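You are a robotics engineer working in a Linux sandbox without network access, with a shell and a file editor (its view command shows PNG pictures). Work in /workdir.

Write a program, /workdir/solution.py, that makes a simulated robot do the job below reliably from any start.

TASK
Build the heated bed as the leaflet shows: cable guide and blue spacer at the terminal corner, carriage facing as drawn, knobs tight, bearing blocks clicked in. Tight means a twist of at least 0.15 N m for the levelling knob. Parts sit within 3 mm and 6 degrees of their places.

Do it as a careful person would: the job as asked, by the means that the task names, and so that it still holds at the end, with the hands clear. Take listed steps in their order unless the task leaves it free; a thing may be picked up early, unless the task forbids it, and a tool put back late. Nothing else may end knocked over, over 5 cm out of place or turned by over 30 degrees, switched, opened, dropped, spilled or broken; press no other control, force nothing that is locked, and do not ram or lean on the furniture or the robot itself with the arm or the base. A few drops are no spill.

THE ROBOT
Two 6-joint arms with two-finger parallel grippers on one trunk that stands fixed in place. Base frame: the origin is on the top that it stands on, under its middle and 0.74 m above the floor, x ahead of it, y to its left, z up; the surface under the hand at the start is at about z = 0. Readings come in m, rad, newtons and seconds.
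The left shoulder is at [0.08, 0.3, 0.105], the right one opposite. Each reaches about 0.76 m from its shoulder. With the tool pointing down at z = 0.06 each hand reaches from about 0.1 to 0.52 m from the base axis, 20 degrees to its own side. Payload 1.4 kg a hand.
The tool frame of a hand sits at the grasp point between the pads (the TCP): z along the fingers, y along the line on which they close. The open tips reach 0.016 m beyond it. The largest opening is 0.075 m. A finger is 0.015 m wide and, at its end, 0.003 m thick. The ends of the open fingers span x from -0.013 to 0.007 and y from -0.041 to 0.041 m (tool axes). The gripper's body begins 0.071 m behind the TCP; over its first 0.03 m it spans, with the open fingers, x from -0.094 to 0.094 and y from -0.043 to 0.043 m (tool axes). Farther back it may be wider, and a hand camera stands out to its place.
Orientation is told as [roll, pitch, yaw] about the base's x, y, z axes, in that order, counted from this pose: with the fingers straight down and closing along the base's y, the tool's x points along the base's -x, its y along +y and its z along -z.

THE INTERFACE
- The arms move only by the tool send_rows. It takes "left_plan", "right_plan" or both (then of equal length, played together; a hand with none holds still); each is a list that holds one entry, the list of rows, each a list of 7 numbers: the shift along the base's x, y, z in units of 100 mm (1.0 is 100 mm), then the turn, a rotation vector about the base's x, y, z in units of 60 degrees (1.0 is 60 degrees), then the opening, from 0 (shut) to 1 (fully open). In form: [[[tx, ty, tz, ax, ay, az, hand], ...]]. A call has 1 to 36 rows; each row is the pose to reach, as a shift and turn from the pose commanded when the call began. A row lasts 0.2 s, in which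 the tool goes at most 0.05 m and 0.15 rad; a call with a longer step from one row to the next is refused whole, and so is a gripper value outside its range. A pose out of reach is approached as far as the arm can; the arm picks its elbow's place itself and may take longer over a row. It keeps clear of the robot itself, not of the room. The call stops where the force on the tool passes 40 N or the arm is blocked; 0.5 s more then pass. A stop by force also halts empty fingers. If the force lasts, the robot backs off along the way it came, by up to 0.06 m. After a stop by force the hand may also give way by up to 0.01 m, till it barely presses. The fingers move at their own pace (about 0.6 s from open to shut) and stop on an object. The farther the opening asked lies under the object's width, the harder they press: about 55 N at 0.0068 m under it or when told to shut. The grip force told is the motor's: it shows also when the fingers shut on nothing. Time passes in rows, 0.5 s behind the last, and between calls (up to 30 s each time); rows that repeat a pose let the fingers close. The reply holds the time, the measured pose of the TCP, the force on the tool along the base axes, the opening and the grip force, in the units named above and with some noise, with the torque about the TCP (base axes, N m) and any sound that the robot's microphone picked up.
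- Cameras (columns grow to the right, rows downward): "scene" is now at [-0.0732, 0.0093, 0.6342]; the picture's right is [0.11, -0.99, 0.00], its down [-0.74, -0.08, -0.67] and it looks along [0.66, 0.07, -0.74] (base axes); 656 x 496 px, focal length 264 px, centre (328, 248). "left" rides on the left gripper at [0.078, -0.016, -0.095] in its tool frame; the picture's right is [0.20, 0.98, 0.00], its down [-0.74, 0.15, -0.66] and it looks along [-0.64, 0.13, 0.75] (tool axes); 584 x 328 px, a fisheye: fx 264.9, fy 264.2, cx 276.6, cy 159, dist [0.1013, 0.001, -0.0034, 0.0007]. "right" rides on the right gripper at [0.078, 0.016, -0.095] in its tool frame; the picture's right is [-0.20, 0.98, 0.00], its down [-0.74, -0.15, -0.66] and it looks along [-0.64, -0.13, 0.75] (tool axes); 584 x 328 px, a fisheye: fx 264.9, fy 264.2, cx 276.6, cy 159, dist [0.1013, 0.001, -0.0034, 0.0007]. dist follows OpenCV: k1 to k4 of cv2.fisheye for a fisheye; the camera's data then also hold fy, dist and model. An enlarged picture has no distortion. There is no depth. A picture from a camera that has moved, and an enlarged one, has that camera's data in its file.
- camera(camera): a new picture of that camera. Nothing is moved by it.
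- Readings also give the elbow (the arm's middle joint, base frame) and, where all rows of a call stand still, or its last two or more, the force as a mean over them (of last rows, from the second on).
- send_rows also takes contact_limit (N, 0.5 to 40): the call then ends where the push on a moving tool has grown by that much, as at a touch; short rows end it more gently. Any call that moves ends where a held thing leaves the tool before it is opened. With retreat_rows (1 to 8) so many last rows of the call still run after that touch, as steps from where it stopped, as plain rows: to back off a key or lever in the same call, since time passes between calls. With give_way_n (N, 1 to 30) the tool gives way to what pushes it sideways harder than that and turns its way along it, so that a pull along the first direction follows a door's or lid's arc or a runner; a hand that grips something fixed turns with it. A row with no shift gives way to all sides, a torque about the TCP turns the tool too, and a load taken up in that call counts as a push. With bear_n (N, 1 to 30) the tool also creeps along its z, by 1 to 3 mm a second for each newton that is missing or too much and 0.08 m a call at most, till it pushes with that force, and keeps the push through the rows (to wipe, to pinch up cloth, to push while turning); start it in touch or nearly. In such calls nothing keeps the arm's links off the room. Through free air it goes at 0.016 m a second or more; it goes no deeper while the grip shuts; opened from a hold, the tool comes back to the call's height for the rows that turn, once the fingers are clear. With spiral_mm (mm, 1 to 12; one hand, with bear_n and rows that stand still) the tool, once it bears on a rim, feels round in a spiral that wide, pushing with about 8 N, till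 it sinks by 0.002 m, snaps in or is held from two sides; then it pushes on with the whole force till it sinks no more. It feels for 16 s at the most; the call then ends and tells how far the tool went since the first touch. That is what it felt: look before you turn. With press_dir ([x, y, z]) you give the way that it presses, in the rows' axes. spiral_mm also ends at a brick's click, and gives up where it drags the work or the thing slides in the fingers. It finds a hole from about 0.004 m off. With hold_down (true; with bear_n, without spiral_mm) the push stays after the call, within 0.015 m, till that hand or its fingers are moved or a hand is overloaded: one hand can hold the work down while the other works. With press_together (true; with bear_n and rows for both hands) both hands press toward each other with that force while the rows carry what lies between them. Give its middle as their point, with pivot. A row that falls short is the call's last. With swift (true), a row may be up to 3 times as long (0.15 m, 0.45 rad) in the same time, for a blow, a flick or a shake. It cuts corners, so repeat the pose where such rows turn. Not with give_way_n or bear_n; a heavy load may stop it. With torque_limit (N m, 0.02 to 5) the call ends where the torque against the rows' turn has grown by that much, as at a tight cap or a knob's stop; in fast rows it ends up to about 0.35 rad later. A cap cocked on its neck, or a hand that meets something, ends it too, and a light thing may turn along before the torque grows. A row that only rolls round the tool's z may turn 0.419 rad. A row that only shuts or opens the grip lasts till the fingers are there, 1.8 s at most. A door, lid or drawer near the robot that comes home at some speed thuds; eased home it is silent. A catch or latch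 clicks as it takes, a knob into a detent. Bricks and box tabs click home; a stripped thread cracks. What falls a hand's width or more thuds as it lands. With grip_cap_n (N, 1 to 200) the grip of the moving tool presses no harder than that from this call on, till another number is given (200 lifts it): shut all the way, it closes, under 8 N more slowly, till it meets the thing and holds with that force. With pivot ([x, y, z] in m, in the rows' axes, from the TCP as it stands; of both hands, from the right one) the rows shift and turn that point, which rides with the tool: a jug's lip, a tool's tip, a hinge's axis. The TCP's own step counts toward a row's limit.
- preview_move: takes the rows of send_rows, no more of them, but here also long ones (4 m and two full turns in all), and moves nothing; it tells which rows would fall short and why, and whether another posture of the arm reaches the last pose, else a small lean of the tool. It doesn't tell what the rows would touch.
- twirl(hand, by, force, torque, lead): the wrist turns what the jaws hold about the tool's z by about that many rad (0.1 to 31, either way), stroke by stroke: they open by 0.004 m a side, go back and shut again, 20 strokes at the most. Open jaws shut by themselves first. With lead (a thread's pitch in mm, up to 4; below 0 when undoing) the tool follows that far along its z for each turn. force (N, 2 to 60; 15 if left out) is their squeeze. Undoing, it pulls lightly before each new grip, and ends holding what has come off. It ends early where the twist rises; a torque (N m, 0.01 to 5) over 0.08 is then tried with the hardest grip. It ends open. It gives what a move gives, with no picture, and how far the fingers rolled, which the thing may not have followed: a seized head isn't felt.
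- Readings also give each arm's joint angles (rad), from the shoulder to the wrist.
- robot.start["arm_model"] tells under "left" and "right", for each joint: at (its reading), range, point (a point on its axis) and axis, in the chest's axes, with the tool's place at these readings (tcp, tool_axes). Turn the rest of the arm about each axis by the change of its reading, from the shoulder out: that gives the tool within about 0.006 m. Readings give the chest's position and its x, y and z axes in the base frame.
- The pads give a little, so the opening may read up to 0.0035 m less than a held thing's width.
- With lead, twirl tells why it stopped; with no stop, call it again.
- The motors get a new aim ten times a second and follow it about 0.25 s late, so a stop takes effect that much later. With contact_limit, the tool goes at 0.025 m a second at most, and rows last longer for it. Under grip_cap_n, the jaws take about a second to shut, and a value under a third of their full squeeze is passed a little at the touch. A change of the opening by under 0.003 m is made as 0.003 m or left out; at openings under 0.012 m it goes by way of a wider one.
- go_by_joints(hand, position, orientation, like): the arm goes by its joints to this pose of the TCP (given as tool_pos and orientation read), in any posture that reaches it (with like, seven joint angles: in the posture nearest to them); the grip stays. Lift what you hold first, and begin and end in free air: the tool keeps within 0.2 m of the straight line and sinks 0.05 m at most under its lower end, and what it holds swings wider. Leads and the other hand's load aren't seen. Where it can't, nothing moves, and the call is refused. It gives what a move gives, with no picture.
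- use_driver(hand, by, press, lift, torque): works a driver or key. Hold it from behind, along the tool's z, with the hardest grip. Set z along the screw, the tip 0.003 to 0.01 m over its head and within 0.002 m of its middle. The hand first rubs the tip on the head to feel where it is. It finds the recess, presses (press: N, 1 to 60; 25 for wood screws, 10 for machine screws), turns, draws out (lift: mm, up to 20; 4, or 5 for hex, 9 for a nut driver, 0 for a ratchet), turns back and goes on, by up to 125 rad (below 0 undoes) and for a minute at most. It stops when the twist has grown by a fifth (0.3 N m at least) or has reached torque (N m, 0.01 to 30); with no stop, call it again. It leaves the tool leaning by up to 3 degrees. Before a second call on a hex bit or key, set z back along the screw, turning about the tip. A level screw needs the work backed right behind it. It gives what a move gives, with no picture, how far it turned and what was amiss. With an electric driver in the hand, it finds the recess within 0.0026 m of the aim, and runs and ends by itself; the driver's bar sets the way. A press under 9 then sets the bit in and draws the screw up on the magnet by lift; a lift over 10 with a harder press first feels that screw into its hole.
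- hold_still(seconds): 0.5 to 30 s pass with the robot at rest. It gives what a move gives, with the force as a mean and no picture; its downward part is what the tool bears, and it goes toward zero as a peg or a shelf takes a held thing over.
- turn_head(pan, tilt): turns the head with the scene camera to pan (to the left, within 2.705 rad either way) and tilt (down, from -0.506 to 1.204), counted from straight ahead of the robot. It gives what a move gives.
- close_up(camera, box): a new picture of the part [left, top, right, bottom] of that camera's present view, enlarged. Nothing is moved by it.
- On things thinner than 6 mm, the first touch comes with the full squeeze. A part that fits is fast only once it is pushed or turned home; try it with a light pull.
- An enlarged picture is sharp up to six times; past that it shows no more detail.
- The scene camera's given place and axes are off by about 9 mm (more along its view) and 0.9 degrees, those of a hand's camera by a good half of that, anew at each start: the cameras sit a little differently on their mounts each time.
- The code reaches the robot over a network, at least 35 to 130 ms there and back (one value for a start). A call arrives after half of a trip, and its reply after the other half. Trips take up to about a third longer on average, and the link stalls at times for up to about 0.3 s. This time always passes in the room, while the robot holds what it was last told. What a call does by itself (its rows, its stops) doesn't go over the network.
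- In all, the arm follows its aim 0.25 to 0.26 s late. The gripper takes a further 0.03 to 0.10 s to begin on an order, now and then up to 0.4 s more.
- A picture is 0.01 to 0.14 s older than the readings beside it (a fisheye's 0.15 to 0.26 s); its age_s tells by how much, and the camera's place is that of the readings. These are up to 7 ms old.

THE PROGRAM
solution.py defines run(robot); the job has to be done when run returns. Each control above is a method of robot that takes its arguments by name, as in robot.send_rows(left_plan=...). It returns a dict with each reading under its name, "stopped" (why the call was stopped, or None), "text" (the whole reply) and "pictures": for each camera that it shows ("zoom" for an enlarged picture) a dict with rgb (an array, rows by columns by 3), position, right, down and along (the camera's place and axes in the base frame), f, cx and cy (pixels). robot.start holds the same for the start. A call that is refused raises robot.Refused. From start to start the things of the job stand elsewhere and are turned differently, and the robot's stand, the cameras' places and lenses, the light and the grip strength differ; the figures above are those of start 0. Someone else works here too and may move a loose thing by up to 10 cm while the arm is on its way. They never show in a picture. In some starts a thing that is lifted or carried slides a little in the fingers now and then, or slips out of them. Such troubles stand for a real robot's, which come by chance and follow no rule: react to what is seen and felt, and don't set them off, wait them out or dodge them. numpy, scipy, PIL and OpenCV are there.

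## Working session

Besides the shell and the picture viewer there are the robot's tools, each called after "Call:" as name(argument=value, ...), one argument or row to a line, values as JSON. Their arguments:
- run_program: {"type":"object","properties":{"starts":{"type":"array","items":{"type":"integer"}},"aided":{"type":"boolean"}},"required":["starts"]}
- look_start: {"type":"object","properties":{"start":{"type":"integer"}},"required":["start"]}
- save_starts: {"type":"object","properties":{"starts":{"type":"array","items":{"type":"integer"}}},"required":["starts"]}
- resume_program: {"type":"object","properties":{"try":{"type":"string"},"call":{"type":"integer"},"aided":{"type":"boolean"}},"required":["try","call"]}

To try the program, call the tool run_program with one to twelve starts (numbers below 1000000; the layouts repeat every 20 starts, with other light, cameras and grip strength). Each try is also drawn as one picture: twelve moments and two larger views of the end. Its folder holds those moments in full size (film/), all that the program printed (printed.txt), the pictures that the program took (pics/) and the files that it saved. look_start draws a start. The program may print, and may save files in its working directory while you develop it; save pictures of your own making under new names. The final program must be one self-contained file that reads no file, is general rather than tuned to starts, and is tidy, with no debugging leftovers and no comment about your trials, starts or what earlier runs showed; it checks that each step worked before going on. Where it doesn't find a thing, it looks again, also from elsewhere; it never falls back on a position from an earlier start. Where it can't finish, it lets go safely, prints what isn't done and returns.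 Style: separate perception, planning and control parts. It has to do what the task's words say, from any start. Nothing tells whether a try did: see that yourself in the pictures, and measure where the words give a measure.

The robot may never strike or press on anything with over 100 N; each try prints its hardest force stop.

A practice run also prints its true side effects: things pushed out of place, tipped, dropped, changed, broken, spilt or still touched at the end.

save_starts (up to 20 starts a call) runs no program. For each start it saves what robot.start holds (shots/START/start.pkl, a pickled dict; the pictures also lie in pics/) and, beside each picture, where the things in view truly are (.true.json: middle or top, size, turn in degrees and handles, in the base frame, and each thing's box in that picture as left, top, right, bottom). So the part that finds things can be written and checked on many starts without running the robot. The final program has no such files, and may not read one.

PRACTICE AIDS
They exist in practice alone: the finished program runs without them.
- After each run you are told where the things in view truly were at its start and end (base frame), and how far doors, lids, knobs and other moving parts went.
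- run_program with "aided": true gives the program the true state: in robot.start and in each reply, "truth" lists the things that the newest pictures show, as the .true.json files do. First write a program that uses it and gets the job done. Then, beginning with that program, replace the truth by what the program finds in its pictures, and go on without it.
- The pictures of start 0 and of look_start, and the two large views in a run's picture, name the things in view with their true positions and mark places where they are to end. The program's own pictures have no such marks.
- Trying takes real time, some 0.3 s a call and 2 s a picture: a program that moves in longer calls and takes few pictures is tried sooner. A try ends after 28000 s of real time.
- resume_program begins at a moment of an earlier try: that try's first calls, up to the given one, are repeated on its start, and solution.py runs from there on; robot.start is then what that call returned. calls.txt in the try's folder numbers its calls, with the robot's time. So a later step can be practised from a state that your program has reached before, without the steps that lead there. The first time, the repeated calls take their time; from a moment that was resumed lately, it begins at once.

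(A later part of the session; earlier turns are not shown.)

```bash
cd /workdir; sed -n 298,356p src/70_job.py; cat src/50_plan.py
```

```text
            hand.opening = grip_width(slot.shape, leg.take.hold) + TAKING_GAP
            self.hover(hand, leg.take.tool, LOOK_HEIGHT)
            height = self.examine(hand, leg.part)
            leg = self.planner.amended(leg)
            if leg and ground_gap(leg.take.tool, hand.tool) < 0.02 and angle_between(leg.take.tool, hand.tool) < 0.3:
                return hand, leg._replace(take=leg.take._replace(place=raised(leg.take.place, height)))
        raise Trouble(f"no settled way to take the {slot.shape.name}")

    def grasp(self, hand, leg):
        """Comes down on the leg's part and closes the fingers on it."""
        shape, place, grip = leg.part.shape, leg.take.place, GRIPS[leg.part.shape]
        goal = place @ grasp_offset(shape, leg.take.hold)
        hand.go(raised(goal, shape.height - grip.point[2] * MM + 6 * MM))
        hand.centre(goal, 2 * MM, 3)
        if not hand.lower(raised(goal, MM), 8 * MM):
            raise Trouble(f"the fingers met something on their way to the {shape.name}")
        hand.centre(goal, MM, 3, slack=1.5 * MM)
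        close = hand.picture(surroundings(shape, place, 5 * MM))
        fit = self.fit(hand, shape, place, [close], leeway(2, 1.5, 0.3, 3), (20, 10, 5, 3),
                       self.bench.mounted_solids(self.bench.bed, leg.slot))
        if fit.support < 0.5 or ground_gap(fit.pose, place) > 4 * MM:
            raise Trouble(f"the {shape.name} has moved")
        hand.grip(0, grip_cap_n=grip.squeeze)
        narrowest = min([*grip.widths.values(), *grip.spare.values()]) * MM
        if not narrowest - 5 * MM < hand.width < grip_width(shape, leg.take.hold) + 3 * MM:
            raise Trouble(f"the fingers did not close on the {shape.name}")
        in_tool = invert(hand.tool) @ fit.pose
        in_tool[1, 3] -= apply(in_tool, np.array(grip.point) * MM)[1]
        hand.load = Load(leg.part, in_tool, hand.width, leg)

    def see_load(self, hand, pictures=None):
        """Measures how the part lies in the fingers, in which it may have slid."""
        shape, guess = hand.load.part.shape, hand.tool @ hand.load.in_tool
        pictures = pictures or [hand.picture(surroundings(shape, guess, 5 * MM))]
        fit = self.fit(hand, shape, guess, pictures, leeway(1, 0.7, 0.7, 4), (12, 6, 4, 3))
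        if fit.support < 0.7:
            guesses = [raised(guess, height * MM) for height in (0, -4, 3)]
            slid = self.best_fit(hand, shape, guesses, pictures, leeway(3, 3, 5, 5), WIDE_REACH)
            fit = slid if slid.support > fit.support + 0.1 else fit
        if fit.support < 0.4:
            raise Trouble(f"the {shape.name} is not seen in the fingers")
        log("  in tool", pstr(hand.load.in_tool), "->", pstr(invert(hand.tool) @ fit.pose), motion_vector(invert(guess) @ fit.pose) / np.repeat([MM, DEG], 3))  #dbg
        hand.load = hand.load._replace(in_tool=invert(hand.tool) @ fit.pose)

    def let_go(self, hand, height):
        hand.relax()
        hand.grip(grip_width(hand.load.part.shape, hand.load.leg.take.hold) + LEAVING_GAP)
        hand.load = None
        hand.rise(height)

    def put_down(self, hand, stance):
        """Stands the held part on the table."""
        part, self.stance = hand.load.part, stance
        self.hover(hand, stance.place @ invert(hand.load.in_tool), 12 * MM)
        with suppress(Trouble):
            self.see_load(hand)
        hand.lower(raised(stance.place @ invert(hand.load.in_tool), -3 * MM), 3 * MM, 4.0)
        part.pose = levelled(hand.tool @ hand.load.in_tool)
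        self.bench.loose.append(part)


class Cluster:
    """Solids packed for quick distance checks."""

    def __init__(self, solids):
        self.planes = np.vstack([solid.planes for solid in solids]).astype(np.float32)
        self.starts = np.cumsum([0] + [len(solid.planes) for solid in solids[:-1]])
        self.corners = np.vstack([solid.corners for solid in solids])
        ends = np.vstack([solid.corners[solid.seams] for solid in solids])
        self.points = np.vstack([self.corners] + [ends[:, 0] + share * (ends[:, 1] - ends[:, 0])
                                                  for share in (0.2, 0.4, 0.6, 0.8)])

    def distance(self, points):
        heights = self.planes[:, :3] @ points.T.astype(np.float32) + self.planes[:, 3:]
        return np.maximum.reduceat(heights, self.starts).min()

    def clearance(self, place, room):
        """A lower bound of the gap between these solids, at a pose, and those of the room."""
        return min(room.distance(apply(place, self.points)), self.distance(apply(invert(place), room.corners)))


@lru_cache(maxsize=None)
def hand_body(arm, opening):
    return Cluster(fingers(opening) + arm.wrist)


def loaded_body(arm, opening, shape, in_tool):
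    return Cluster(fingers(opening) + arm.wrist + placed(shape.rough, in_tool))


def slanted(length, width, yaws):
    """The width of a rectangle between fingers that close on it at each of the yaws."""
    return {yaw: length * abs(np.cos(yaw * DEG)) + width * abs(np.sin(yaw * DEG)) for yaw in yaws}


# How a shape is taken: where the fingertips come, the yaws of the tool with the width across (mm), the squeeze (N).
# The spare yaws hold less well, and only serve to move a part to a better spot.  A part that yields is held too
# lightly, or too far from its hole, for the arm to feel that it has missed its stud.
Grip = namedtuple("Grip", "point widths spare squeeze yields", defaults=[False])
GRIPS = {
    GUIDE: Grip((0, 19.5, 5), {90: 18, -90: 18}, slanted(13, 18, range(-180, 180, 20)), 20, True),
    SHORT_SPACER: Grip((0, 0, 4), {0: 16}, {}, 4, True),
    TALL_SPACER: Grip((0, 0, 5.5), {0: 16}, {}, 4, True),
    CARRIAGE: Grip((0, 0, 11), {90: 16, -90: 16}, {}, 50),
    KNOB: Grip((0, 0, 3.5), {0: 40}, {}, 25),
    BLOCK: Grip((0, 0, 11), {0: 32, 90: 22}, slanted(32, 22, range(-77, 78, 14)), 40),
}
TILTS = np.array([-35, -24, -12, 0, 8, 15, 22, 28, 35, 42, 50]) * DEG
TAKING_GAP, LEAVING_GAP = 14 * MM, 6 * MM
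LOOK_HEIGHT, ENTRY_GAP = 40 * MM, 12 * MM
SWEEP_STEP, SWEEP_OPENING, MOST_ROLL = 7.5 * DEG, 54 * MM, 108 * DEG

Hold = namedtuple("Hold", "arm yaw tilt")
Stance = namedtuple("Stance", "merit hold place tool")
Leg = namedtuple("Leg", "part take leave slot")
Sweep = namedtuple("Sweep", "merit hold tools")


def is_spare(shape, hold):
    return hold.yaw in GRIPS[shape].spare


def grasp_offset(shape, hold):
    """The tool's pose in the frame of the part that it holds."""
    tip = (np.array(GRIPS[shape].point) + (5.5 * abs(np.sin(hold.tilt)) + 2.5 * is_spare(shape, hold)) * UP) * MM
    return tool_pose(tip, hold.yaw * DEG, hold.tilt) @ pose([-0.5 * MM, 0, -FINGER_TIP])


def grip_width(shape, hold):
    return {**GRIPS[shape].widths, **GRIPS[shape].spare}[hold.yaw] * MM


def twins(shape, place):
    """The poses in which a shape looks the same as in this one."""
    return np.array([place @ pose(yaw=yaw) for yaw in np.arange(0, 2 * np.pi - 0.01, shape.period or 15 * DEG)])


class Planner:
    """Chooses hands, grasps and ways.

    permits(arm, joints) asks the robot whether it can take these postures;
    failed lists the stances in which something went wrong.
    """

    def __init__(self, bench, arms, permits):
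        self.bench, self.arms, self.permits = bench, arms, permits
        self.failed = []

    def obstacles(self, without):
        turrets = [solid for arm in self.arms for solid in placed(TURRET, arm.base @ pose(arm.foot))]
        return self.bench.solids(without) + placed(MAST, self.arms[0].base) + turrets

    def room(self, without=None, near=None):
        solids = self.obstacles(without)
        if near is not None:
            solids.sort(key=lambda solid: solid.distance(near))
            solids = solids[:1] + [solid for solid in solids[1:] if solid.distance(near) < 0.17]
        return Cluster(solids)

    def distrust(self, arm, tools):
        """How often something went wrong in poses like each of these."""
        return sum((np.linalg.norm(tools[:, :3, 3] - stance.tool[:3, 3], axis=1) < 0.02)
                   & (np.linalg.norm(tools[:, :3, :3] - stance.tool[:3, :3], axis=(1, 2)) < 0.3)
                   for stance in self.failed if stance.hold.arm is arm) + np.zeros(len(tools))

    def ease(self, shape, hold, places, rise):
        """The merit of having the part at each place in this hold, -inf where the arm can't lift it by rise."""
        tools = places @ grasp_offset(shape, hold)
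        joints, room = hold.arm.solve(tools)
        room = np.minimum(room, hold.arm.solve(raised(tools, rise), joints)[1])
        merit = np.minimum(room, 0.3) / 0.3 - 0.2 * abs(joints[:, 5]) - 1.5 * abs(hold.tilt - 10 * DEG)
        merit -= 1.5 * is_spare(shape, hold) + self.distrust(hold.arm, tools)
        return np.where(room > JOINT_MARGIN, merit, -np.inf)

    def stances(self, shape, hold, places, gap, rise, room):
        """The best few ways to have the part at one of the places in this hold, the best first."""
        if ground_gap(places[0], pose(hold.arm.foot)) > 0.72:
            return []
        merits = self.ease(shape, hold, places, rise)
        body, found = hand_body(hold.arm, grip_width(shape, hold) + gap), []
        behind_tips = body.corners[body.corners[:, 2] < 0]
        for index in np.argsort(-merits)[:np.isfinite(merits).sum()]:
            if len(found) >= 3 and found[2].merit >= merits[index]:
                break
            tool = places[index] @ grasp_offset(shape, hold)
            clearance = min(body.clearance(tool, room), body.clearance(raised(tool, rise), room),
                            apply(tool, behind_tips)[:, 2].min())
            if clearance > 1.5 * MM:
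                found.append(Stance(merits[index] - 2 * ramp(clearance, 8 * MM, 0), hold, places[index], tool))
                found.sort(key=lambda stance: -stance.merit)
        return found

    def holds(self, shape, spare=False):
        yaws = GRIPS[shape].spare if spare else GRIPS[shape].widths
        return [Hold(arm, yaw, tilt) for arm in self.arms for yaw in yaws for tilt in TILTS]

    def takes(self, part, holds, places):
        """The ways to take a part in the holds, as one of the twins of its pose."""
        room = self.room(part, part.pose[:3, 3])
        return [stance for hold in holds
                for stance in self.stances(part.shape, hold, places, TAKING_GAP, LOOK_HEIGHT / 2, room)]

    def mountings(self, slot):
        """The ways to have a part in its slot, with the tool near upright if that can be done."""
        seat = self.bench.bed @ slot.seat
        room = self.room(slot, seat[:3, 3])
        stances = [stance for hold in self.holds(slot.shape) for stance in
                   self.stances(slot.shape, hold, twins(slot.shape, seat), LEAVING_GAP, slot.entry + ENTRY_GAP, room)]
        if not stances:
            raise Trouble(f"no hand reaches the place of the {slot.name}")
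        return [stance for stance in stances if abs(stance.hold.tilt) < 30 * DEG] or stances

    def way_to_body(self, point):
        """The level way from a point to the nearest of the turrets and the mast."""
        ways = (np.array([arm.foot for arm in self.arms] + [np.zeros(3)]) - point) * [1, 1, 0]
        return ways[np.argmin(np.linalg.norm(ways, axis=1))]

    def near_body(self, point, postures):
        return np.linalg.norm(self.way_to_body(point)) < 0.24 or abs(postures[:, 0]).max() > 70 * DEG

    def allowed(self, stance, verdicts):
        """Whether the robot's own guard lets the arm take a stance; it is only asked near the robot's body."""
        key = id(stance)
        if key not in verdicts:
            arm, tool = stance.hold.arm, stance.tool
            astray = pose(unit(self.way_to_body(tool[:3, 3])) * 4 * MM - 8 * MM * UP) @ tool
            postures = arm.solve([raised(tool, LOOK_HEIGHT / 2), tool, astray])[0]
            verdicts[key] = not self.near_body(tool[:3, 3], postures) or self.permits(arm, postures)
        return verdicts[key]

    def first_allowed(self, choices):
        """Of (merit, stances, ...) tuples, the best one whose stances are all allowed."""
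        verdicts = {}
        for choice in sorted(choices, key=lambda choice: -choice[0]):
            if len(verdicts) < 60 and all(self.allowed(stance, verdicts) for stance in choice[1]):
                return choice
        return None

    def leg(self, parts, slot):
        """The next move of one of the parts: to the slot, or else to a spot from which a hand can go on better."""
        def ways_to_take(holds):
            return [(part, take) for part in parts for take in self.takes(part, holds, twins(part.shape, part.pose))]

        def direct(choices):
            best = self.first_allowed(choices)
            return best and Leg(best[2], *best[1], slot)

        leaves, takes = self.mountings(slot), ways_to_take(self.holds(slot.shape))
        choices = [(take.merit + 1.5 * leave.merit - ground_gap(take.place, leave.place), (take, leave), part)
                   for part, take in takes for leave in leaves if take.hold == leave.hold]
        best = self.visit(slot, leaves).merit
        leg = (direct([choice for choice in choices if choice[0] > -4.5 and choice[1][1].merit > best - 1.4])
               or self.relay(takes + ways_to_take(self.holds(slot.shape, spare=True)),
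                             [leave for leave in leaves if best - 1 < leave.merit <= best])
               or direct(choices))
        if not leg:
            raise Trouble(f"no hand can take a {slot.shape.name} where it lies")
        return leg

    def amended(self, leg):
        """The leg for where its part has turned out to lie, or None if its hold does not serve there."""
        places = twins(leg.part.shape, leg.part.pose)
        nearest = np.argmin(np.linalg.norm(places - leg.take.place, axis=(1, 2)))
        for take in self.takes(leg.part, [leg.take.hold], places[[nearest]]):
            if take.merit > leg.take.merit - 1 and self.allowed(take, {}):
                return leg._replace(take=take)
        return None

    def visit(self, slot, mountings=None):
        """The best way to have a hand at a slot."""
        best = self.first_allowed([(stance.merit, [stance]) for stance in mountings or self.mountings(slot)])
        if not best:
            raise Trouble(f"no hand reaches the place of the {slot.name}")
        return best[1][0]

    def free_spots(self, part):
        """Places on the table with room for the part: the nearest first, but those by the mast last."""
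        solids = self.obstacles(part)
        spots = np.array([(x, y, 2 * MM) for x in np.arange(0.11, 0.5, 0.025) for y in np.arange(-0.45, 0.53, 0.025)])
        gaps = np.min([solid.distance(spots + height * UP) for solid in solids for height in (0, 0.02)], axis=0)
        spots = spots[gaps > part.shape.radius + (8 * MM if part.shape is CARRIAGE else 22 * MM)] * [1, 1, 0]
        by_mast = np.linalg.norm(spots, axis=1) < 0.19
        return spots[np.argsort(np.linalg.norm(spots - part.pose[:3, 3], axis=1) + by_mast)]

    def relay(self, takes, leaves):
        """A move to a free spot, at which one of the holds that serve the slot can take the part again."""
        choices = []
        leaves = sorted(leaves, key=lambda leave: -leave.merit)
        onwards = {leave.hold[:2]: leave for leave in reversed(leaves)}
        for arm in self.arms:
            first = self.first_allowed([(take.merit - ground_gap(take.place, leaves[0].place), [take], part)
                                        for part, take in takes if take.hold.arm is arm])
            if first:
                choices += [choice for onward in onwards.values()
                            for choice in self.relay_spots(first[2], first[1][0], onward)]
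        best = self.first_allowed(choices)
        return best and Leg(best[2], best[3], best[1][0], None)

    def relay_spots(self, part, take, onward):
        shape, spots = part.shape, self.free_spots(part)
        for hold in (take.hold, onward.hold):
            spots = spots[np.linalg.norm(spots - hold.arm.foot, axis=1) < 0.52]
        choices = []
        for spot in spots[:60:2]:
            places = np.array([pose(spot - apply(pose(yaw=yaw), shape.centre) * [1, 1, 0], yaw)
                               for yaw in np.arange(0, 360, 30) * DEG])
            merits, again = (self.ease(shape, stance.hold, places, LOOK_HEIGHT) for stance in (take, onward))
            turns = round(shape.period / (30 * DEG)) or 1
            merits += np.tile(again.reshape(-1, turns).max(0), 12 // turns)
            if np.isfinite(merits.max()):
                place, room = places[merits.argmax()], self.room(part, spot)
                pair = (self.stances(shape, take.hold, place[None], TAKING_GAP, LOOK_HEIGHT, room)[:1]
                        + self.stances(shape, onward.hold, twins(shape, place), TAKING_GAP, LOOK_HEIGHT, room)[:1])
                if len(pair) == 2:
                    way = ground_gap(part.pose, place) + ground_gap(place, onward.place)
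                    choices.append((sum(stance.merit for stance in (take, onward, *pair)) - 2 * way, pair, part, take))
            if len(choices) >= 8:
                break
        return choices

    def spot_for(self, part, take):
        """A stance in which a hand can set the part that it has taken on the table."""
        best = self.first_allowed(self.relay_spots(part, take, take))
        if not best:
            raise Trouble(f"no room to put the {part.shape.name} down")
        return best[1][0]

    def sweeps(self, place, hold, room):
        """The longest clockwise turn that a hand can give a knob, and its middle part."""
        tools = np.array([pose(yaw=-yaw) for yaw in np.arange(0, 2 * np.pi - 0.01, SWEEP_STEP)])
        tools = raised(tools @ grasp_offset(KNOB, hold), MM)
        joints, slack = hold.arm.solve(pose(place) @ tools)
        body, runs = hand_body(hold.arm, SWEEP_OPENING), [[]]
        free = (slack > JOINT_MARGIN) & (abs(joints[:, 5]) < MOST_ROLL)
        for index in np.roll(np.arange(len(tools)), -np.argmin(free)):
            if free[index] and body.clearance(pose(place) @ tools[index], room) > 2.5 * MM:
                runs[-1].append(index)
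            else:
                runs.append([])
        run = max(runs, key=len)
        return [Sweep(len(part) * SWEEP_STEP - 2 * np.ptp(joints[part, 1:3], axis=0).sum()
                      - self.distrust(hold.arm, pose(place) @ tools[part[:1]])[0], hold, tools[part])
                for part in (run, run[len(run) // 5:-(len(run) // 5)]) if len(part) > 6]

    def sweep(self, slot, place):
        """How to turn the knob of a slot: tool poses about it, far apart in yaw but close in the heavy joints."""
        room = self.room(slot, place)
        choices = [sweep for hold in self.holds(KNOB) if -15 * DEG < hold.tilt < 45 * DEG
                   for sweep in self.sweeps(place, hold, room)]
        for sweep in sorted(choices, key=lambda sweep: -sweep.merit):
            postures = sweep.hold.arm.solve(pose(place) @ sweep.tools)[0]
            if not self.near_body(place, postures) or self.permits(sweep.hold.arm, postures[::2]):
                return sweep
        raise Trouble(f"no hand has room to turn the {slot.name}")

    @staticmethod
    def lofted(arm, joints, body, height, radius=np.inf):
        """A posture near this one in which the hand is at least that high and at most that far out."""
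        tool = arm.true_tool(joints)
        out = (tool[:3, 3] - arm.foot) * [1, 1, 0]
        changes = sorted(product((0, 0.12, 0.25, 0.4), (0, 0.03, 0.07, 0.12, -0.04)),
                         key=lambda change: change[0] / 4 + abs(change[1]))
        tools = [advanced(tool, np.r_[-unit(out) * max(back, np.linalg.norm(out) - radius),
                                      lean * np.cross(unit(out), UP)]) for lean, back in changes]
        tools = [raised(tool, max(0, height - apply(tool, body.corners)[:, 2].min())) for tool in tools]
        postures, room = arm.solve(tools, joints)
        return postures[np.argmax(room > 0.03)] if room.max() > 0.03 else joints

    def ways(self, arm, start, goal, body):
        """Ways between two postures: first the low and direct ones, then ones by way of a random posture."""
        lofted = partial(self.lofted, arm, body=body)
        for radius, height in product((np.inf, 0.42, 0.28), (0.034, 0.046, 0.06, 0.08, 0.11)):
            ends = [lofted(joints, height=height, radius=radius) for joints in (start, goal)]
            yield [lofted(start, height=height), *ends, lofted(goal, height=height), goal]
        random = np.random.default_rng(0)
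        for _ in range(60):
            ends = [lofted(joints, height=random.uniform(0.045, 0.11)) for joints in (start, goal)]
            via = ends[0] + (ends[1] - ends[0]) * random.uniform(-0.2, 1.2, 6)
            via = np.clip(via + random.normal(0, [0.1, 0.2, 0.2, 0.1, 0, 0.4]), *(arm.limits + [0.1, -0.1]).T)
            yield [ends[0], lofted(via, height=0.06, radius=0.48), ends[1], goal]

    def route(self, arm, start, goal, body, without=None):
        """Waypoints of a way through free air, as low and as direct as the things around allow."""
        room = self.room(without)

        def clearance(joints):
            tool = arm.true_tool(joints)
            return min(body.clearance(tool, room), apply(tool, body.corners)[:, 2].min())

        wanted = min(14 * MM, clearance(start) - MM, clearance(goal) - MM)
        best = (-np.inf, None)
        for tried, path in enumerate(self.ways(arm, start, goal, body)):
            path = [b for a, b in zip([start] + path, path) if abs(b - a).max() > 1e-3] or [goal]
            gap = np.inf
            for a, b in zip([start] + path, path):
                for joints in np.linspace(a, b, 2 + int((abs(b - a) * [8, 6, 5, 3, 3, 2]).sum() * 2))[1:]:
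                    gap = min(gap, clearance(joints)) if gap > best[0] else gap
            best = max(best, (gap, path), key=lambda entry: entry[0])
            if best[0] >= (wanted if tried < 14 else min(wanted, 8 * MM)):
                break
        if best[0] < min(wanted, 2 * MM):
            raise Trouble("no clear way for the hand")
        return best[1]
```

```bash
cd /workdir; cat src/10_models.py; cat src/30_find.py
```

```text
# ----------------------------------------------------------------------------
# Models
# ----------------------------------------------------------------------------

def paint(hue, spread, saturation, sheen=None):
    """A test that gives 1 for colours of this hue (in degrees) and saturation, else 0.

    A bright face that mirrors the light is paler; for it, the saturation sheen is enough.
    """
    def likeness(rgb):
        red, green, blue = rgb[..., 0], rgb[..., 1], rgb[..., 2]
        top = np.maximum(np.maximum(red, green), blue)
        chroma = top - np.minimum(np.minimum(red, green), blue)
        strength = chroma / (top + 4)
        angle = np.arctan2(3 ** 0.5 * (green - blue), 2 * red - green - blue) / DEG
        strong = ramp(strength, saturation - 0.07, saturation + 0.07) * ramp(chroma, 5, 10)
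        if sheen:
            strong = np.maximum(strong, ramp(strength, sheen - 0.03, sheen + 0.03) * ramp(top, 80, 110))
        return strong * ramp(spread - abs(wrap(angle - hue, 360)), -3, 3)
    return likeness


RED, ORANGE, YELLOW = paint(-2, 13, 0.33, 0.13), paint(17, 11, 0.47, 0.24), paint(46, 14, 0.52)
GREEN, BLUE = paint(133, 51, 0.3, 0.12), paint(222, 25, 0.47, 0.2)


def warmth(rgb):
    return (rgb[..., 0] - rgb[..., 2]) / (rgb.max(-1) + 4)


def brightening(inner, outer):
    return np.log((outer.mean(-1) + 8) / (inner.mean(-1) + 8))


def darker(inner, outer):
    return ramp(brightening(inner, outer), 0.2, 0.6)


def black_inside(inner, outer):
    return darker(inner, outer) * ramp(inner.mean(-1), 85, 65)


def black_on_table(inner, outer):
    return black_inside(inner, outer) * ramp(warmth(outer), 0.05, 0.12)


def grey_on_black(inner, outer):
    return black_inside(outer, inner) * ramp(warmth(inner), 0.2, 0.12)


def grey_on_other(inner, outer):
    on_table = ramp(warmth(outer) - warmth(inner), 0.08, 0.18) * ramp(inner.mean(-1), 35, 55)
    return np.maximum(on_table, grey_on_black(inner, outer))


def stripe(inner, outer):
    return ramp(brightening(outer, inner), 0.04, 0.12) * ramp(inner.mean(-1), 95, 75)


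class Shape:
    """A kind of part: its exact and rough solids, its colour and the turn after which it looks the same."""

    def __init__(self, name, solids, rough, colour=None, period=2 * np.pi, hole=None, fillers=()):
        self.name, self.colour, self.period, self.hole = name, colour, period, hole
        self.solids, self.rough, self.fillers = solids, rough, list(fillers)
        self.corners = np.vstack([solid.corners for solid in self.solids])
        self.hull = Solid(self.corners)
        self.centre = (self.corners.min(0) + self.corners.max(0)) / 2
        self.height = self.corners[:, 2].max()
        self.radius = np.linalg.norm(self.corners - self.centre, axis=1).max()

    def step(self, eye, f):
        """The spacing of edge samples that comes to some four pixels."""
        return 4 * np.linalg.norm(eye - self.centre) / f

    def outline(self, eye, f, reach):
        """The edges seen from the eye, in groups of samples, colour test and weight."""
        def leaves(inner, outer):
            return self.colour(inner) * (1 - self.colour(outer))

        step = self.step(eye, f)
        rim = silhouette(self.solids, eye, step, self.fillers)
        # Seen at a grazing angle, a top face may shine too pale for its colour to be told.
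        grazing = eye[2] - self.height < 0.4 * np.linalg.norm(eye[:2])
        groups = [(rim[rim[:, 2] < self.height - MM] if grazing else rim, leaves, 1.0)]
        if self.hole and reach < self.hole[0] * 4 / step and eye[2] > self.hole[1]:
            radius, height, test = self.hole
            groups.append((unhidden(circle_edges(height * UP, radius, step), self.solids[1:], eye, -MM), test, 0.5))
        return groups


STUD_PITCH, STUD_TOP, BED_TOP = 85 * MM, 34 * MM, 4 * MM
STUDS = np.array([(-1, 1, 0), (1, 1, 0), (1, -1, 0), (-1, -1, 0)]) * STUD_PITCH
POCKETS = np.array([(-36, 24, 3), (-36, -24, 3), (36, 0, 3)]) * MM
POCKET_DEPTH = 6 * MM


class Bed(Shape):
    """The bed as it lies; the first stud is the one at the terminal corner."""

    def __init__(self):
        self.studs = [cylinder(2.5, 4, 34, 0.9, stud[:2] / MM, 12) for stud in STUDS]
        self.raised = [box(-62, 62, -62, 62, 4, 9.5), box(-63, -29, 92, 111, 4, 16)]
        body = [box(-110, 110, -110, 110, 0, 4)] + self.raised
        super().__init__("heated bed", body + self.studs, body + [box(-2.5, 2.5, -2.5, 2.5, 4, 34).moved(pose(stud))
                                                                  for stud in STUDS])
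        step = 2.5 * MM
        self.decal = np.vstack(rectangle_edges(*np.array([-108, 108, -108, 108, 4]) * MM, step, 3 * MM))
        self.pad = np.vstack(rectangle_edges(*np.array([-62, 62, -62, 62, 7]) * MM, 2 * step, 4 * MM))
        sides = rectangle_edges(*np.array([-97.2, -72.9, 72.9, 108, 4]) * MM, step / 2, 2 * MM)
        self.patch = np.vstack([sides[0], sides[1], sides[3]])
        lines = [(2.537 + 5.21 * k + 1.32 * side, side) for k in range(-20, 20) for side in (-1, 1)]
        stripes = np.vstack([line_edges((-0.1, y * MM, BED_TOP), (0.1, y * MM, BED_TOP), (0, side, 0), 8 * MM)
                             for y, side in lines])
        x, y = stripes[:, 0] / MM, stripes[:, 1] / MM
        printed = ((abs(x) < 57) & (abs(y) > 84)) | ((x < -70) & (y > 70))
        self.stripes = stripes[~printed & (np.maximum(abs(x), abs(y)) > 66)]

    def outline(self, eye, f, reach):
        def flat(edges):
            return unhidden(edges, self.raised + self.studs, eye, MM)

        groups = [(flat(self.decal), black_on_table if reach > 8 else black_inside, 1.0)]
        if reach > 5:
            return groups + [(self.pad, grey_on_black, 0.5)]
        sights = self.stripes[:, :3] - eye
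        widths = 2.6 * MM * f * np.hypot(sights[:, 0], sights[:, 2]) / (sights ** 2).sum(1)
        shafts = np.vstack([stud.rim(eye, 1.5 * MM) for stud in self.studs])
        shafts = shafts[(abs(shafts[:, 5]) > 0.99) & (np.linalg.norm(shafts[:, :3] - eye, axis=1) < f * 0.5 * MM)]
        return groups + [(flat(self.patch), grey_on_black, 1.0), (shafts, grey_on_black, 0.5),
                         (flat(self.stripes[widths > reach + 1]), stripe, 0.5)]


class Carriage(Shape):
    def __init__(self):
        self.plate = [box(-54.45, 54.45, -49.5, 49.5, 0, 3)]
        for stud in STUDS:
            self.plate.append(box(50, 120, -8.55, 8.55, 0, 3).moved(pose(yaw=np.arctan2(stud[1], stud[0]))))
            self.plate.append(cylinder(11.35, 0, 3, at=stud[:2] / MM, sides=24))
        self.clamp = box(-7.6, 7.6, -21.7, 21.7, 2.4, 28, 0.6)
        self.frames = [box(-14.3, 14.3, -19.3, 19.3, 0, 6).moved(pose(pocket)) for pocket in POCKETS]
        arms = [box(-132, 132, -10, 10, 0, 3).moved(pose(yaw=side * 45 * DEG)) for side in (-1, 1)]
        super().__init__("carriage", self.plate + self.frames + [self.clamp],
                         self.plate[:1] + arms + self.frames + [box(-8, 8, -22, 22, 3, 28)])

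    def outline(self, eye, f, reach):
        step, black = self.step(eye, f), self.frames + [self.clamp]
        groups = [(unhidden(silhouette(self.plate, eye, 1.5 * step), black, eye, 0.3 * MM), grey_on_other, 1.0),
                  (silhouette(black, eye, step), black_inside, 1.0)]
        if reach * step / 4 > 3 * MM:
            return groups
        insides = []
        for x, y, z in POCKETS:
            floor, rim = (rectangle_edges(x - a, x + a, y - b, y + b, z + h, step, 4 * MM)
                          for a, b, h in np.array([(11.4, 16.3, 0), (11.85, 16.75, 5.9)]) * MM)
            insides += [low if (eye - low[0, :3]) @ low[0, 6:] < 0 else high for low, high in zip(floor, rim)]
        return groups + [(unhidden(np.vstack(insides), [self.clamp], eye, 0.5 * MM), grey_on_black, 1.0)]


def brass_on_red(inner, outer):
    return (1 - RED(inner)) * RED(outer)


def make_knob():
    lobe = prism([(19.88, 0), (19.64, 1.57), (19.64, -1.57), (17.6, 3.07), (17.6, -3.07)], 0, 13)
    return Shape("knob", [lobe.moved(pose(yaw=k * 30 * DEG)) for k in range(12)], [cylinder(20.4, 0, 13, sides=12)],
                 RED, 30 * DEG, (5.2 * MM, 13 * MM, brass_on_red), [cylinder(18.3, 0, 13, sides=24)])


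def make_guide():
    prongs = [box(3 * side, 9 * side, 13, 26, 3, 17, 0.8) for side in (-1, 1)]
    solids = [cylinder(9, 0, 4.2, 0.8), box(-8, 8, 0, 15, 0, 4.2, 0.8), box(-9, 9, 13, 26, 0, 8, 0.8)] + prongs
    return Shape("cable guide", solids, [box(-9, 9, -9, 13, 0, 4.2), box(-9, 9, 13, 26, 0, 17)], GREEN)


def make_spacer(name, height, colour):
    return Shape(name, [cylinder(8, 0, height, 0.6)], [cylinder(8.3, 0, height, sides=10)], colour, 0.0,
                 (2.93 * MM, (height - 0.6) * MM, darker))


def yellow_crease(inner, outer):
    return YELLOW(inner) * YELLOW(outer) * ramp(abs(brightening(inner, outer)), 0.03, 0.1)


class Block(Shape):
    def __init__(self):
        section = ((10.3, 0), (11, 0.7), (11, 21), (7, 26))
        corners = [(x * side, y, z) for x, z in section for side in (-1, 1) for y in (-16, 16)]
        solids = [Solid(np.array(corners) * MM)]
        super().__init__("bearing block", solids, solids, YELLOW, np.pi)
        self.creases = np.vstack([line_edges(*np.array([(x * side, y, z) for y in (-13, 13)]) * MM, (side, 0, 1), MM)
                                  for x, z in section[-2:] for side in (-1, 1)])

    def outline(self, eye, f, reach):
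        """The silhouette, and the creases within it, which tell how the block leans."""
        inside = self.creases[self.hull.hides(eye, self.creases[:, :3], -0.5 * MM, True)]
        creases = unhidden(inside, self.solids, eye, -0.3 * MM)
        return super().outline(eye, f, reach) + [(creases, yellow_crease, 1.0)] * (reach < 13)


BED, CARRIAGE, KNOB, GUIDE, BLOCK = Bed(), Carriage(), make_knob(), make_guide(), Block()
SHORT_SPACER, TALL_SPACER = make_spacer("blue spacer", 14, BLUE), make_spacer("orange spacer", 18, ORANGE)
SMALL_SHAPES = (KNOB, BLOCK, GUIDE, TALL_SPACER, SHORT_SPACER)

# A sheet of 420 by 297 mm that leans back from the middle of its lower edge.
LEAFLET = Solid(np.array([(x, y, z) for x, z in ((0, 0), (193, 0), (135, 265)) for y in (-210, 210)]) * MM)

FINGER_TIP = 16 * MM
# Cross-sections of a finger from its tip back: z, least x, greatest x and thickness, in mm in the tool's frame.
FINGER_SECTIONS = ((16, -5, 6, 3), (0, -20, 6.5, 6), (-20, -37, 6.5, 14), (-35, -50, 6.5, 22), (-55, -90, 6.5, 28))
FINGER = [Solid(np.array([(x, y, z) for z, x0, x1, thickness in pair for x in (x0, x1) for y in (0, thickness)]) * MM)
          for pair in zip(FINGER_SECTIONS, FINGER_SECTIONS[1:])]
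FINGER.append(box(-98, 12, 0, 29, -95, -52))
WRIST = [box(-98, 12, -46, 46, -100, -52), box(-80, -8, -36, 36, -220, -95)]
CAMERA_CASE = box(-20, 20, -18, 18, -32, 4)


def fingers(width):
    """The solids of the fingers and their slides in the tool's frame, for an opening."""
    sides = [pose([0, side * width / 2, 0], rotation=np.diag([1, side, 1])) for side in (-1, 1)]
    return [solid.moved(side) for side in sides for solid in FINGER]


# An arm's turret and the camera's mast.  Close to them, the robot's own guard has the last word.
TURRET = [cylinder(48, 40, 200, sides=12), cylinder(40, 0, 40, sides=12), box(-37, 37, -101, 101, 0, 6)]
MAST = [cylinder(52, 0, 60, sides=12), box(-100, 42, -42, 42, 0, 600)]


Sighting = namedtuple("Sighting", "shape pose overlap")
BENCH_ZONE = np.array([[-0.06, -0.68], [0.74, 0.64]])
CELL = 4 * MM


def on_bench(points):
    return ((points[..., :2] > BENCH_ZONE[0]) & (points[..., :2] < BENCH_ZONE[1])).all(-1)


def bench_grid():
    x, y = np.meshgrid(*(np.arange(low, high, CELL) for low, high in BENCH_ZONE.T), indexing="ij")
    return np.stack([x, y, np.full_like(x, 2 * MM)], -1)


def surface_map(picture, camera, blockers):
    """The bench from above: for each cell, whether it is black, pale or bare table (1), not so (-1) or unseen (0)."""
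    points = apply(invert(camera), bench_grid())
    pixels = np.clip(picture.pixels(points), 0, picture.size - 1)
    columns, rows = np.moveaxis(pixels.astype(int), -1, 0)
    seen = picture.shows(points) & (picture.cover(blockers)[rows, columns] == 0) & (points[..., 2] < picture.f * 0.004)
    rgb = picture.colours(pixels)
    warm = ramp(warmth(rgb), 0.12, 0.2)
    bare = rgb.mean(-1)[seen & (warm > 0.5)]
    black = ramp(rgb.mean(-1) / (np.median(bare) if len(bare) else 170), 0.42, 0.3)
    classes = np.stack([black, (1 - black) * (1 - warm), (1 - black) * warm])
    return ((2 * classes - 1) * seen).astype(np.float32)


def bed_plan(x, y):
    side = np.maximum(abs(x), abs(y))
    return [(side > 0.068) & (side < 0.106), 0.5 * (side < 0.058), (side > 0.114) & (side < 0.135)]


def carriage_plan(x, y):
    gap = np.min([solid.distance(np.stack([x, y, np.full_like(x, MM)], -1)) for solid in CARRIAGE.plate], axis=0)
    return [0 * x, 0 * x, ((gap > 4 * MM) & (gap < 20 * MM)) * 0.6 - (gap < 0)]


def leaflet_plan(x, y):
    sheet = (abs(y) < 0.2) & (x > 0) & (x < 0.03)
    around = ((abs(y) < 0.25) & (x < 0) & (x > -0.03)) | ((abs(abs(y) - 0.245) < 0.025) & (abs(x) < 0.03))
    return [0 * x, sheet, around]


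def match_plan(surfaces, plan, radius, yaws):
    """The pose at which a plan view fits the surface map best, and the share of it that does."""
    steps = np.arange(-int(radius / CELL), int(radius / CELL) + 1) * CELL
    x, y = np.meshgrid(steps, steps, indexing="ij")
    best = (-np.inf, None)
    for yaw in yaws:
        kernels = np.array(plan(x * np.cos(yaw) + y * np.sin(yaw), y * np.cos(yaw) - x * np.sin(yaw)), np.float32)
        scores = sum(cv2.filter2D(surface, -1, kernel, borderType=cv2.BORDER_CONSTANT)
                     for surface, kernel in zip(surfaces, kernels) if kernel.any()) / abs(kernels).sum()
        if scores.max() > best[0]:
            cell = np.unravel_index(scores.argmax(), scores.shape)
            best = (scores.max(), pose([*(BENCH_ZONE[0] + CELL * np.array(cell)), 0], yaw))
    return best[1], best[0]


def terminal_shown(picture, bed):
    """How red the picture is where a bed of the camera's frame has its terminal."""
    top = apply(bed, np.array([[(x, y, 12) for x in range(-58, -32, 4) for y in (96, 106)]]) * MM)
    return (RED(picture.colours(picture.pixels(top))) * picture.shows(top)).mean()


def find_flat(shape, picture, camera, blockers, leeway, yaw=None):
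    """Searches a picture for the bed or the carriage; returns its fit in the camera's frame, or None.

    Which way it faces is told from the picture, unless its yaw is roughly known.
    """
    plan = bed_plan if shape is BED else carriage_plan
    rough, share = match_plan(surface_map(picture, camera, blockers), plan, 0.19, np.arange(0, 90, 5) * DEG)
    if share < 0.15:
        return None
    reach = int(np.clip(12 * MM * picture.f / np.linalg.norm(rough[:3, 3] - camera[:3, 3]), 9, 40))
    reaches = (reach, reach, max(6, reach // 2), 5, 3, 3)
    guesses = [rough @ pose(yaw=quarter * 90 * DEG) for quarter in range(4)]
    fits = [fit_pose([picture], invert(camera) @ guess, shape.outline, blockers, leeway, reaches)
            for guess in guesses if yaw is None or abs(wrap(yaw_of(guess) - yaw)) <= 45 * DEG]
    merits = np.array([terminal_shown(picture, fit.pose) if shape is BED else fit.support for fit in fits])
    best = fits[merits.argmax()]
    clear = np.count_nonzero(merits > merits.max() - (0.3 if shape is BED else 0.06)) == 1
    return best if clear and best.support > 0.55 and best.count > 60 else None


def find_leaflet(surfaces):
    """The middle of the leaflet's lower edge, with x pointing behind it, or None."""
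    place, share = match_plan(surfaces, leaflet_plan, 0.28, np.arange(-40, 41, 2) * DEG)
    return place if share > 0.4 else None


def match_blob(picture, camera, shape, blob, unknown, stances):
    """Of the stances, shifted sideways, the one whose silhouette overlaps a blob of pixels best."""
    rows, columns = np.nonzero(blob)
    middle = np.array([columns.mean(), rows.mean()])
    to_camera = invert(camera)
    span = int(1.5 * shape.radius * picture.f / apply(to_camera, picture.ground_point(camera, middle, 0.01))[2]) + 4
    window = picture.window(middle, span)
    blob, known, corner = blob[window.area], ~unknown[window.area], window.corner
    best = Sighting(shape, None, 0.0)
    for stance in stances:
        centre, aim = apply(stance, shape.centre), middle.copy()
        for _ in range(3):
            place = pose(picture.ground_point(camera, aim, centre[2]) - centre) @ stance
            whole = window.cover(placed(shape.fillers + shape.solids, to_camera @ place)) > 0
            rows, columns = np.nonzero(whole & known)
            if len(rows) < 0.45 * whole.sum() or not len(rows):
                break
            overlap = (whole & blob).sum() / ((whole & known) | blob).sum()
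            if overlap > best.overlap:
                best = Sighting(shape, place, overlap)
            aim += middle - corner - [columns.mean(), rows.mean()]
    return best


def upright_stances(shape):
    return [pose(yaw=yaw) for yaw in np.arange(0, shape.period, 15 * DEG)] or [np.eye(4)]


def coloured(picture, shape):
    """The pixels of a shape's colour, and the gaps between them that are too dark to have any."""
    mask = shape.colour(picture.rgb) > 0.5
    bridged = cv2.morphologyEx(mask.astype(np.uint8), cv2.MORPH_CLOSE, np.ones((13, 13), np.uint8))
    return mask | (bridged > 0) & (picture.rgb.max(-1) < 24)


def find_small_parts(picture, camera, blockers, floor_under):
    """Sightings of the small parts.

    floor_under(shape, eye, sight) gives the height of what a part rests on that
    is seen along a sight line (a function of height), or None where none can be.
    """
    unknown = cv2.dilate(picture.cover(blockers), np.ones((5, 5), np.uint8)) > 0
    sightings = []
    for shape in SMALL_SHAPES:
        mask = (coloured(picture, shape) & ~unknown).astype(np.uint8)
        count, labels, boxes, middles = cv2.connectedComponentsWithStats(mask)
        for label in range(1, count):
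            sight = partial(picture.ground_point, camera, middles[label])
            radius = shape.radius * picture.f / np.linalg.norm(sight(shape.centre[2]) - camera[:3, 3])
            if radius < 4 or boxes[label, cv2.CC_STAT_AREA] < 0.3 * radius ** 2:
                continue
            floor = floor_under(shape, camera[:3, 3], sight)
            if floor is None:
                continue
            blob = np.zeros(mask.shape, np.uint8)
            contours = cv2.findContours((labels == label).astype(np.uint8), cv2.RETR_EXTERNAL, cv2.CHAIN_APPROX_SIMPLE)
            blob = cv2.drawContours(blob, contours[0], -1, 1, cv2.FILLED) > 0
            stances = [raised(stance, floor) for stance in upright_stances(shape)]
            sighting = match_blob(picture, camera, shape, blob, unknown, stances)
            if sighting.overlap > 0.5:
                sightings.append(sighting)
                unknown = unknown | blob
    return sightings
```

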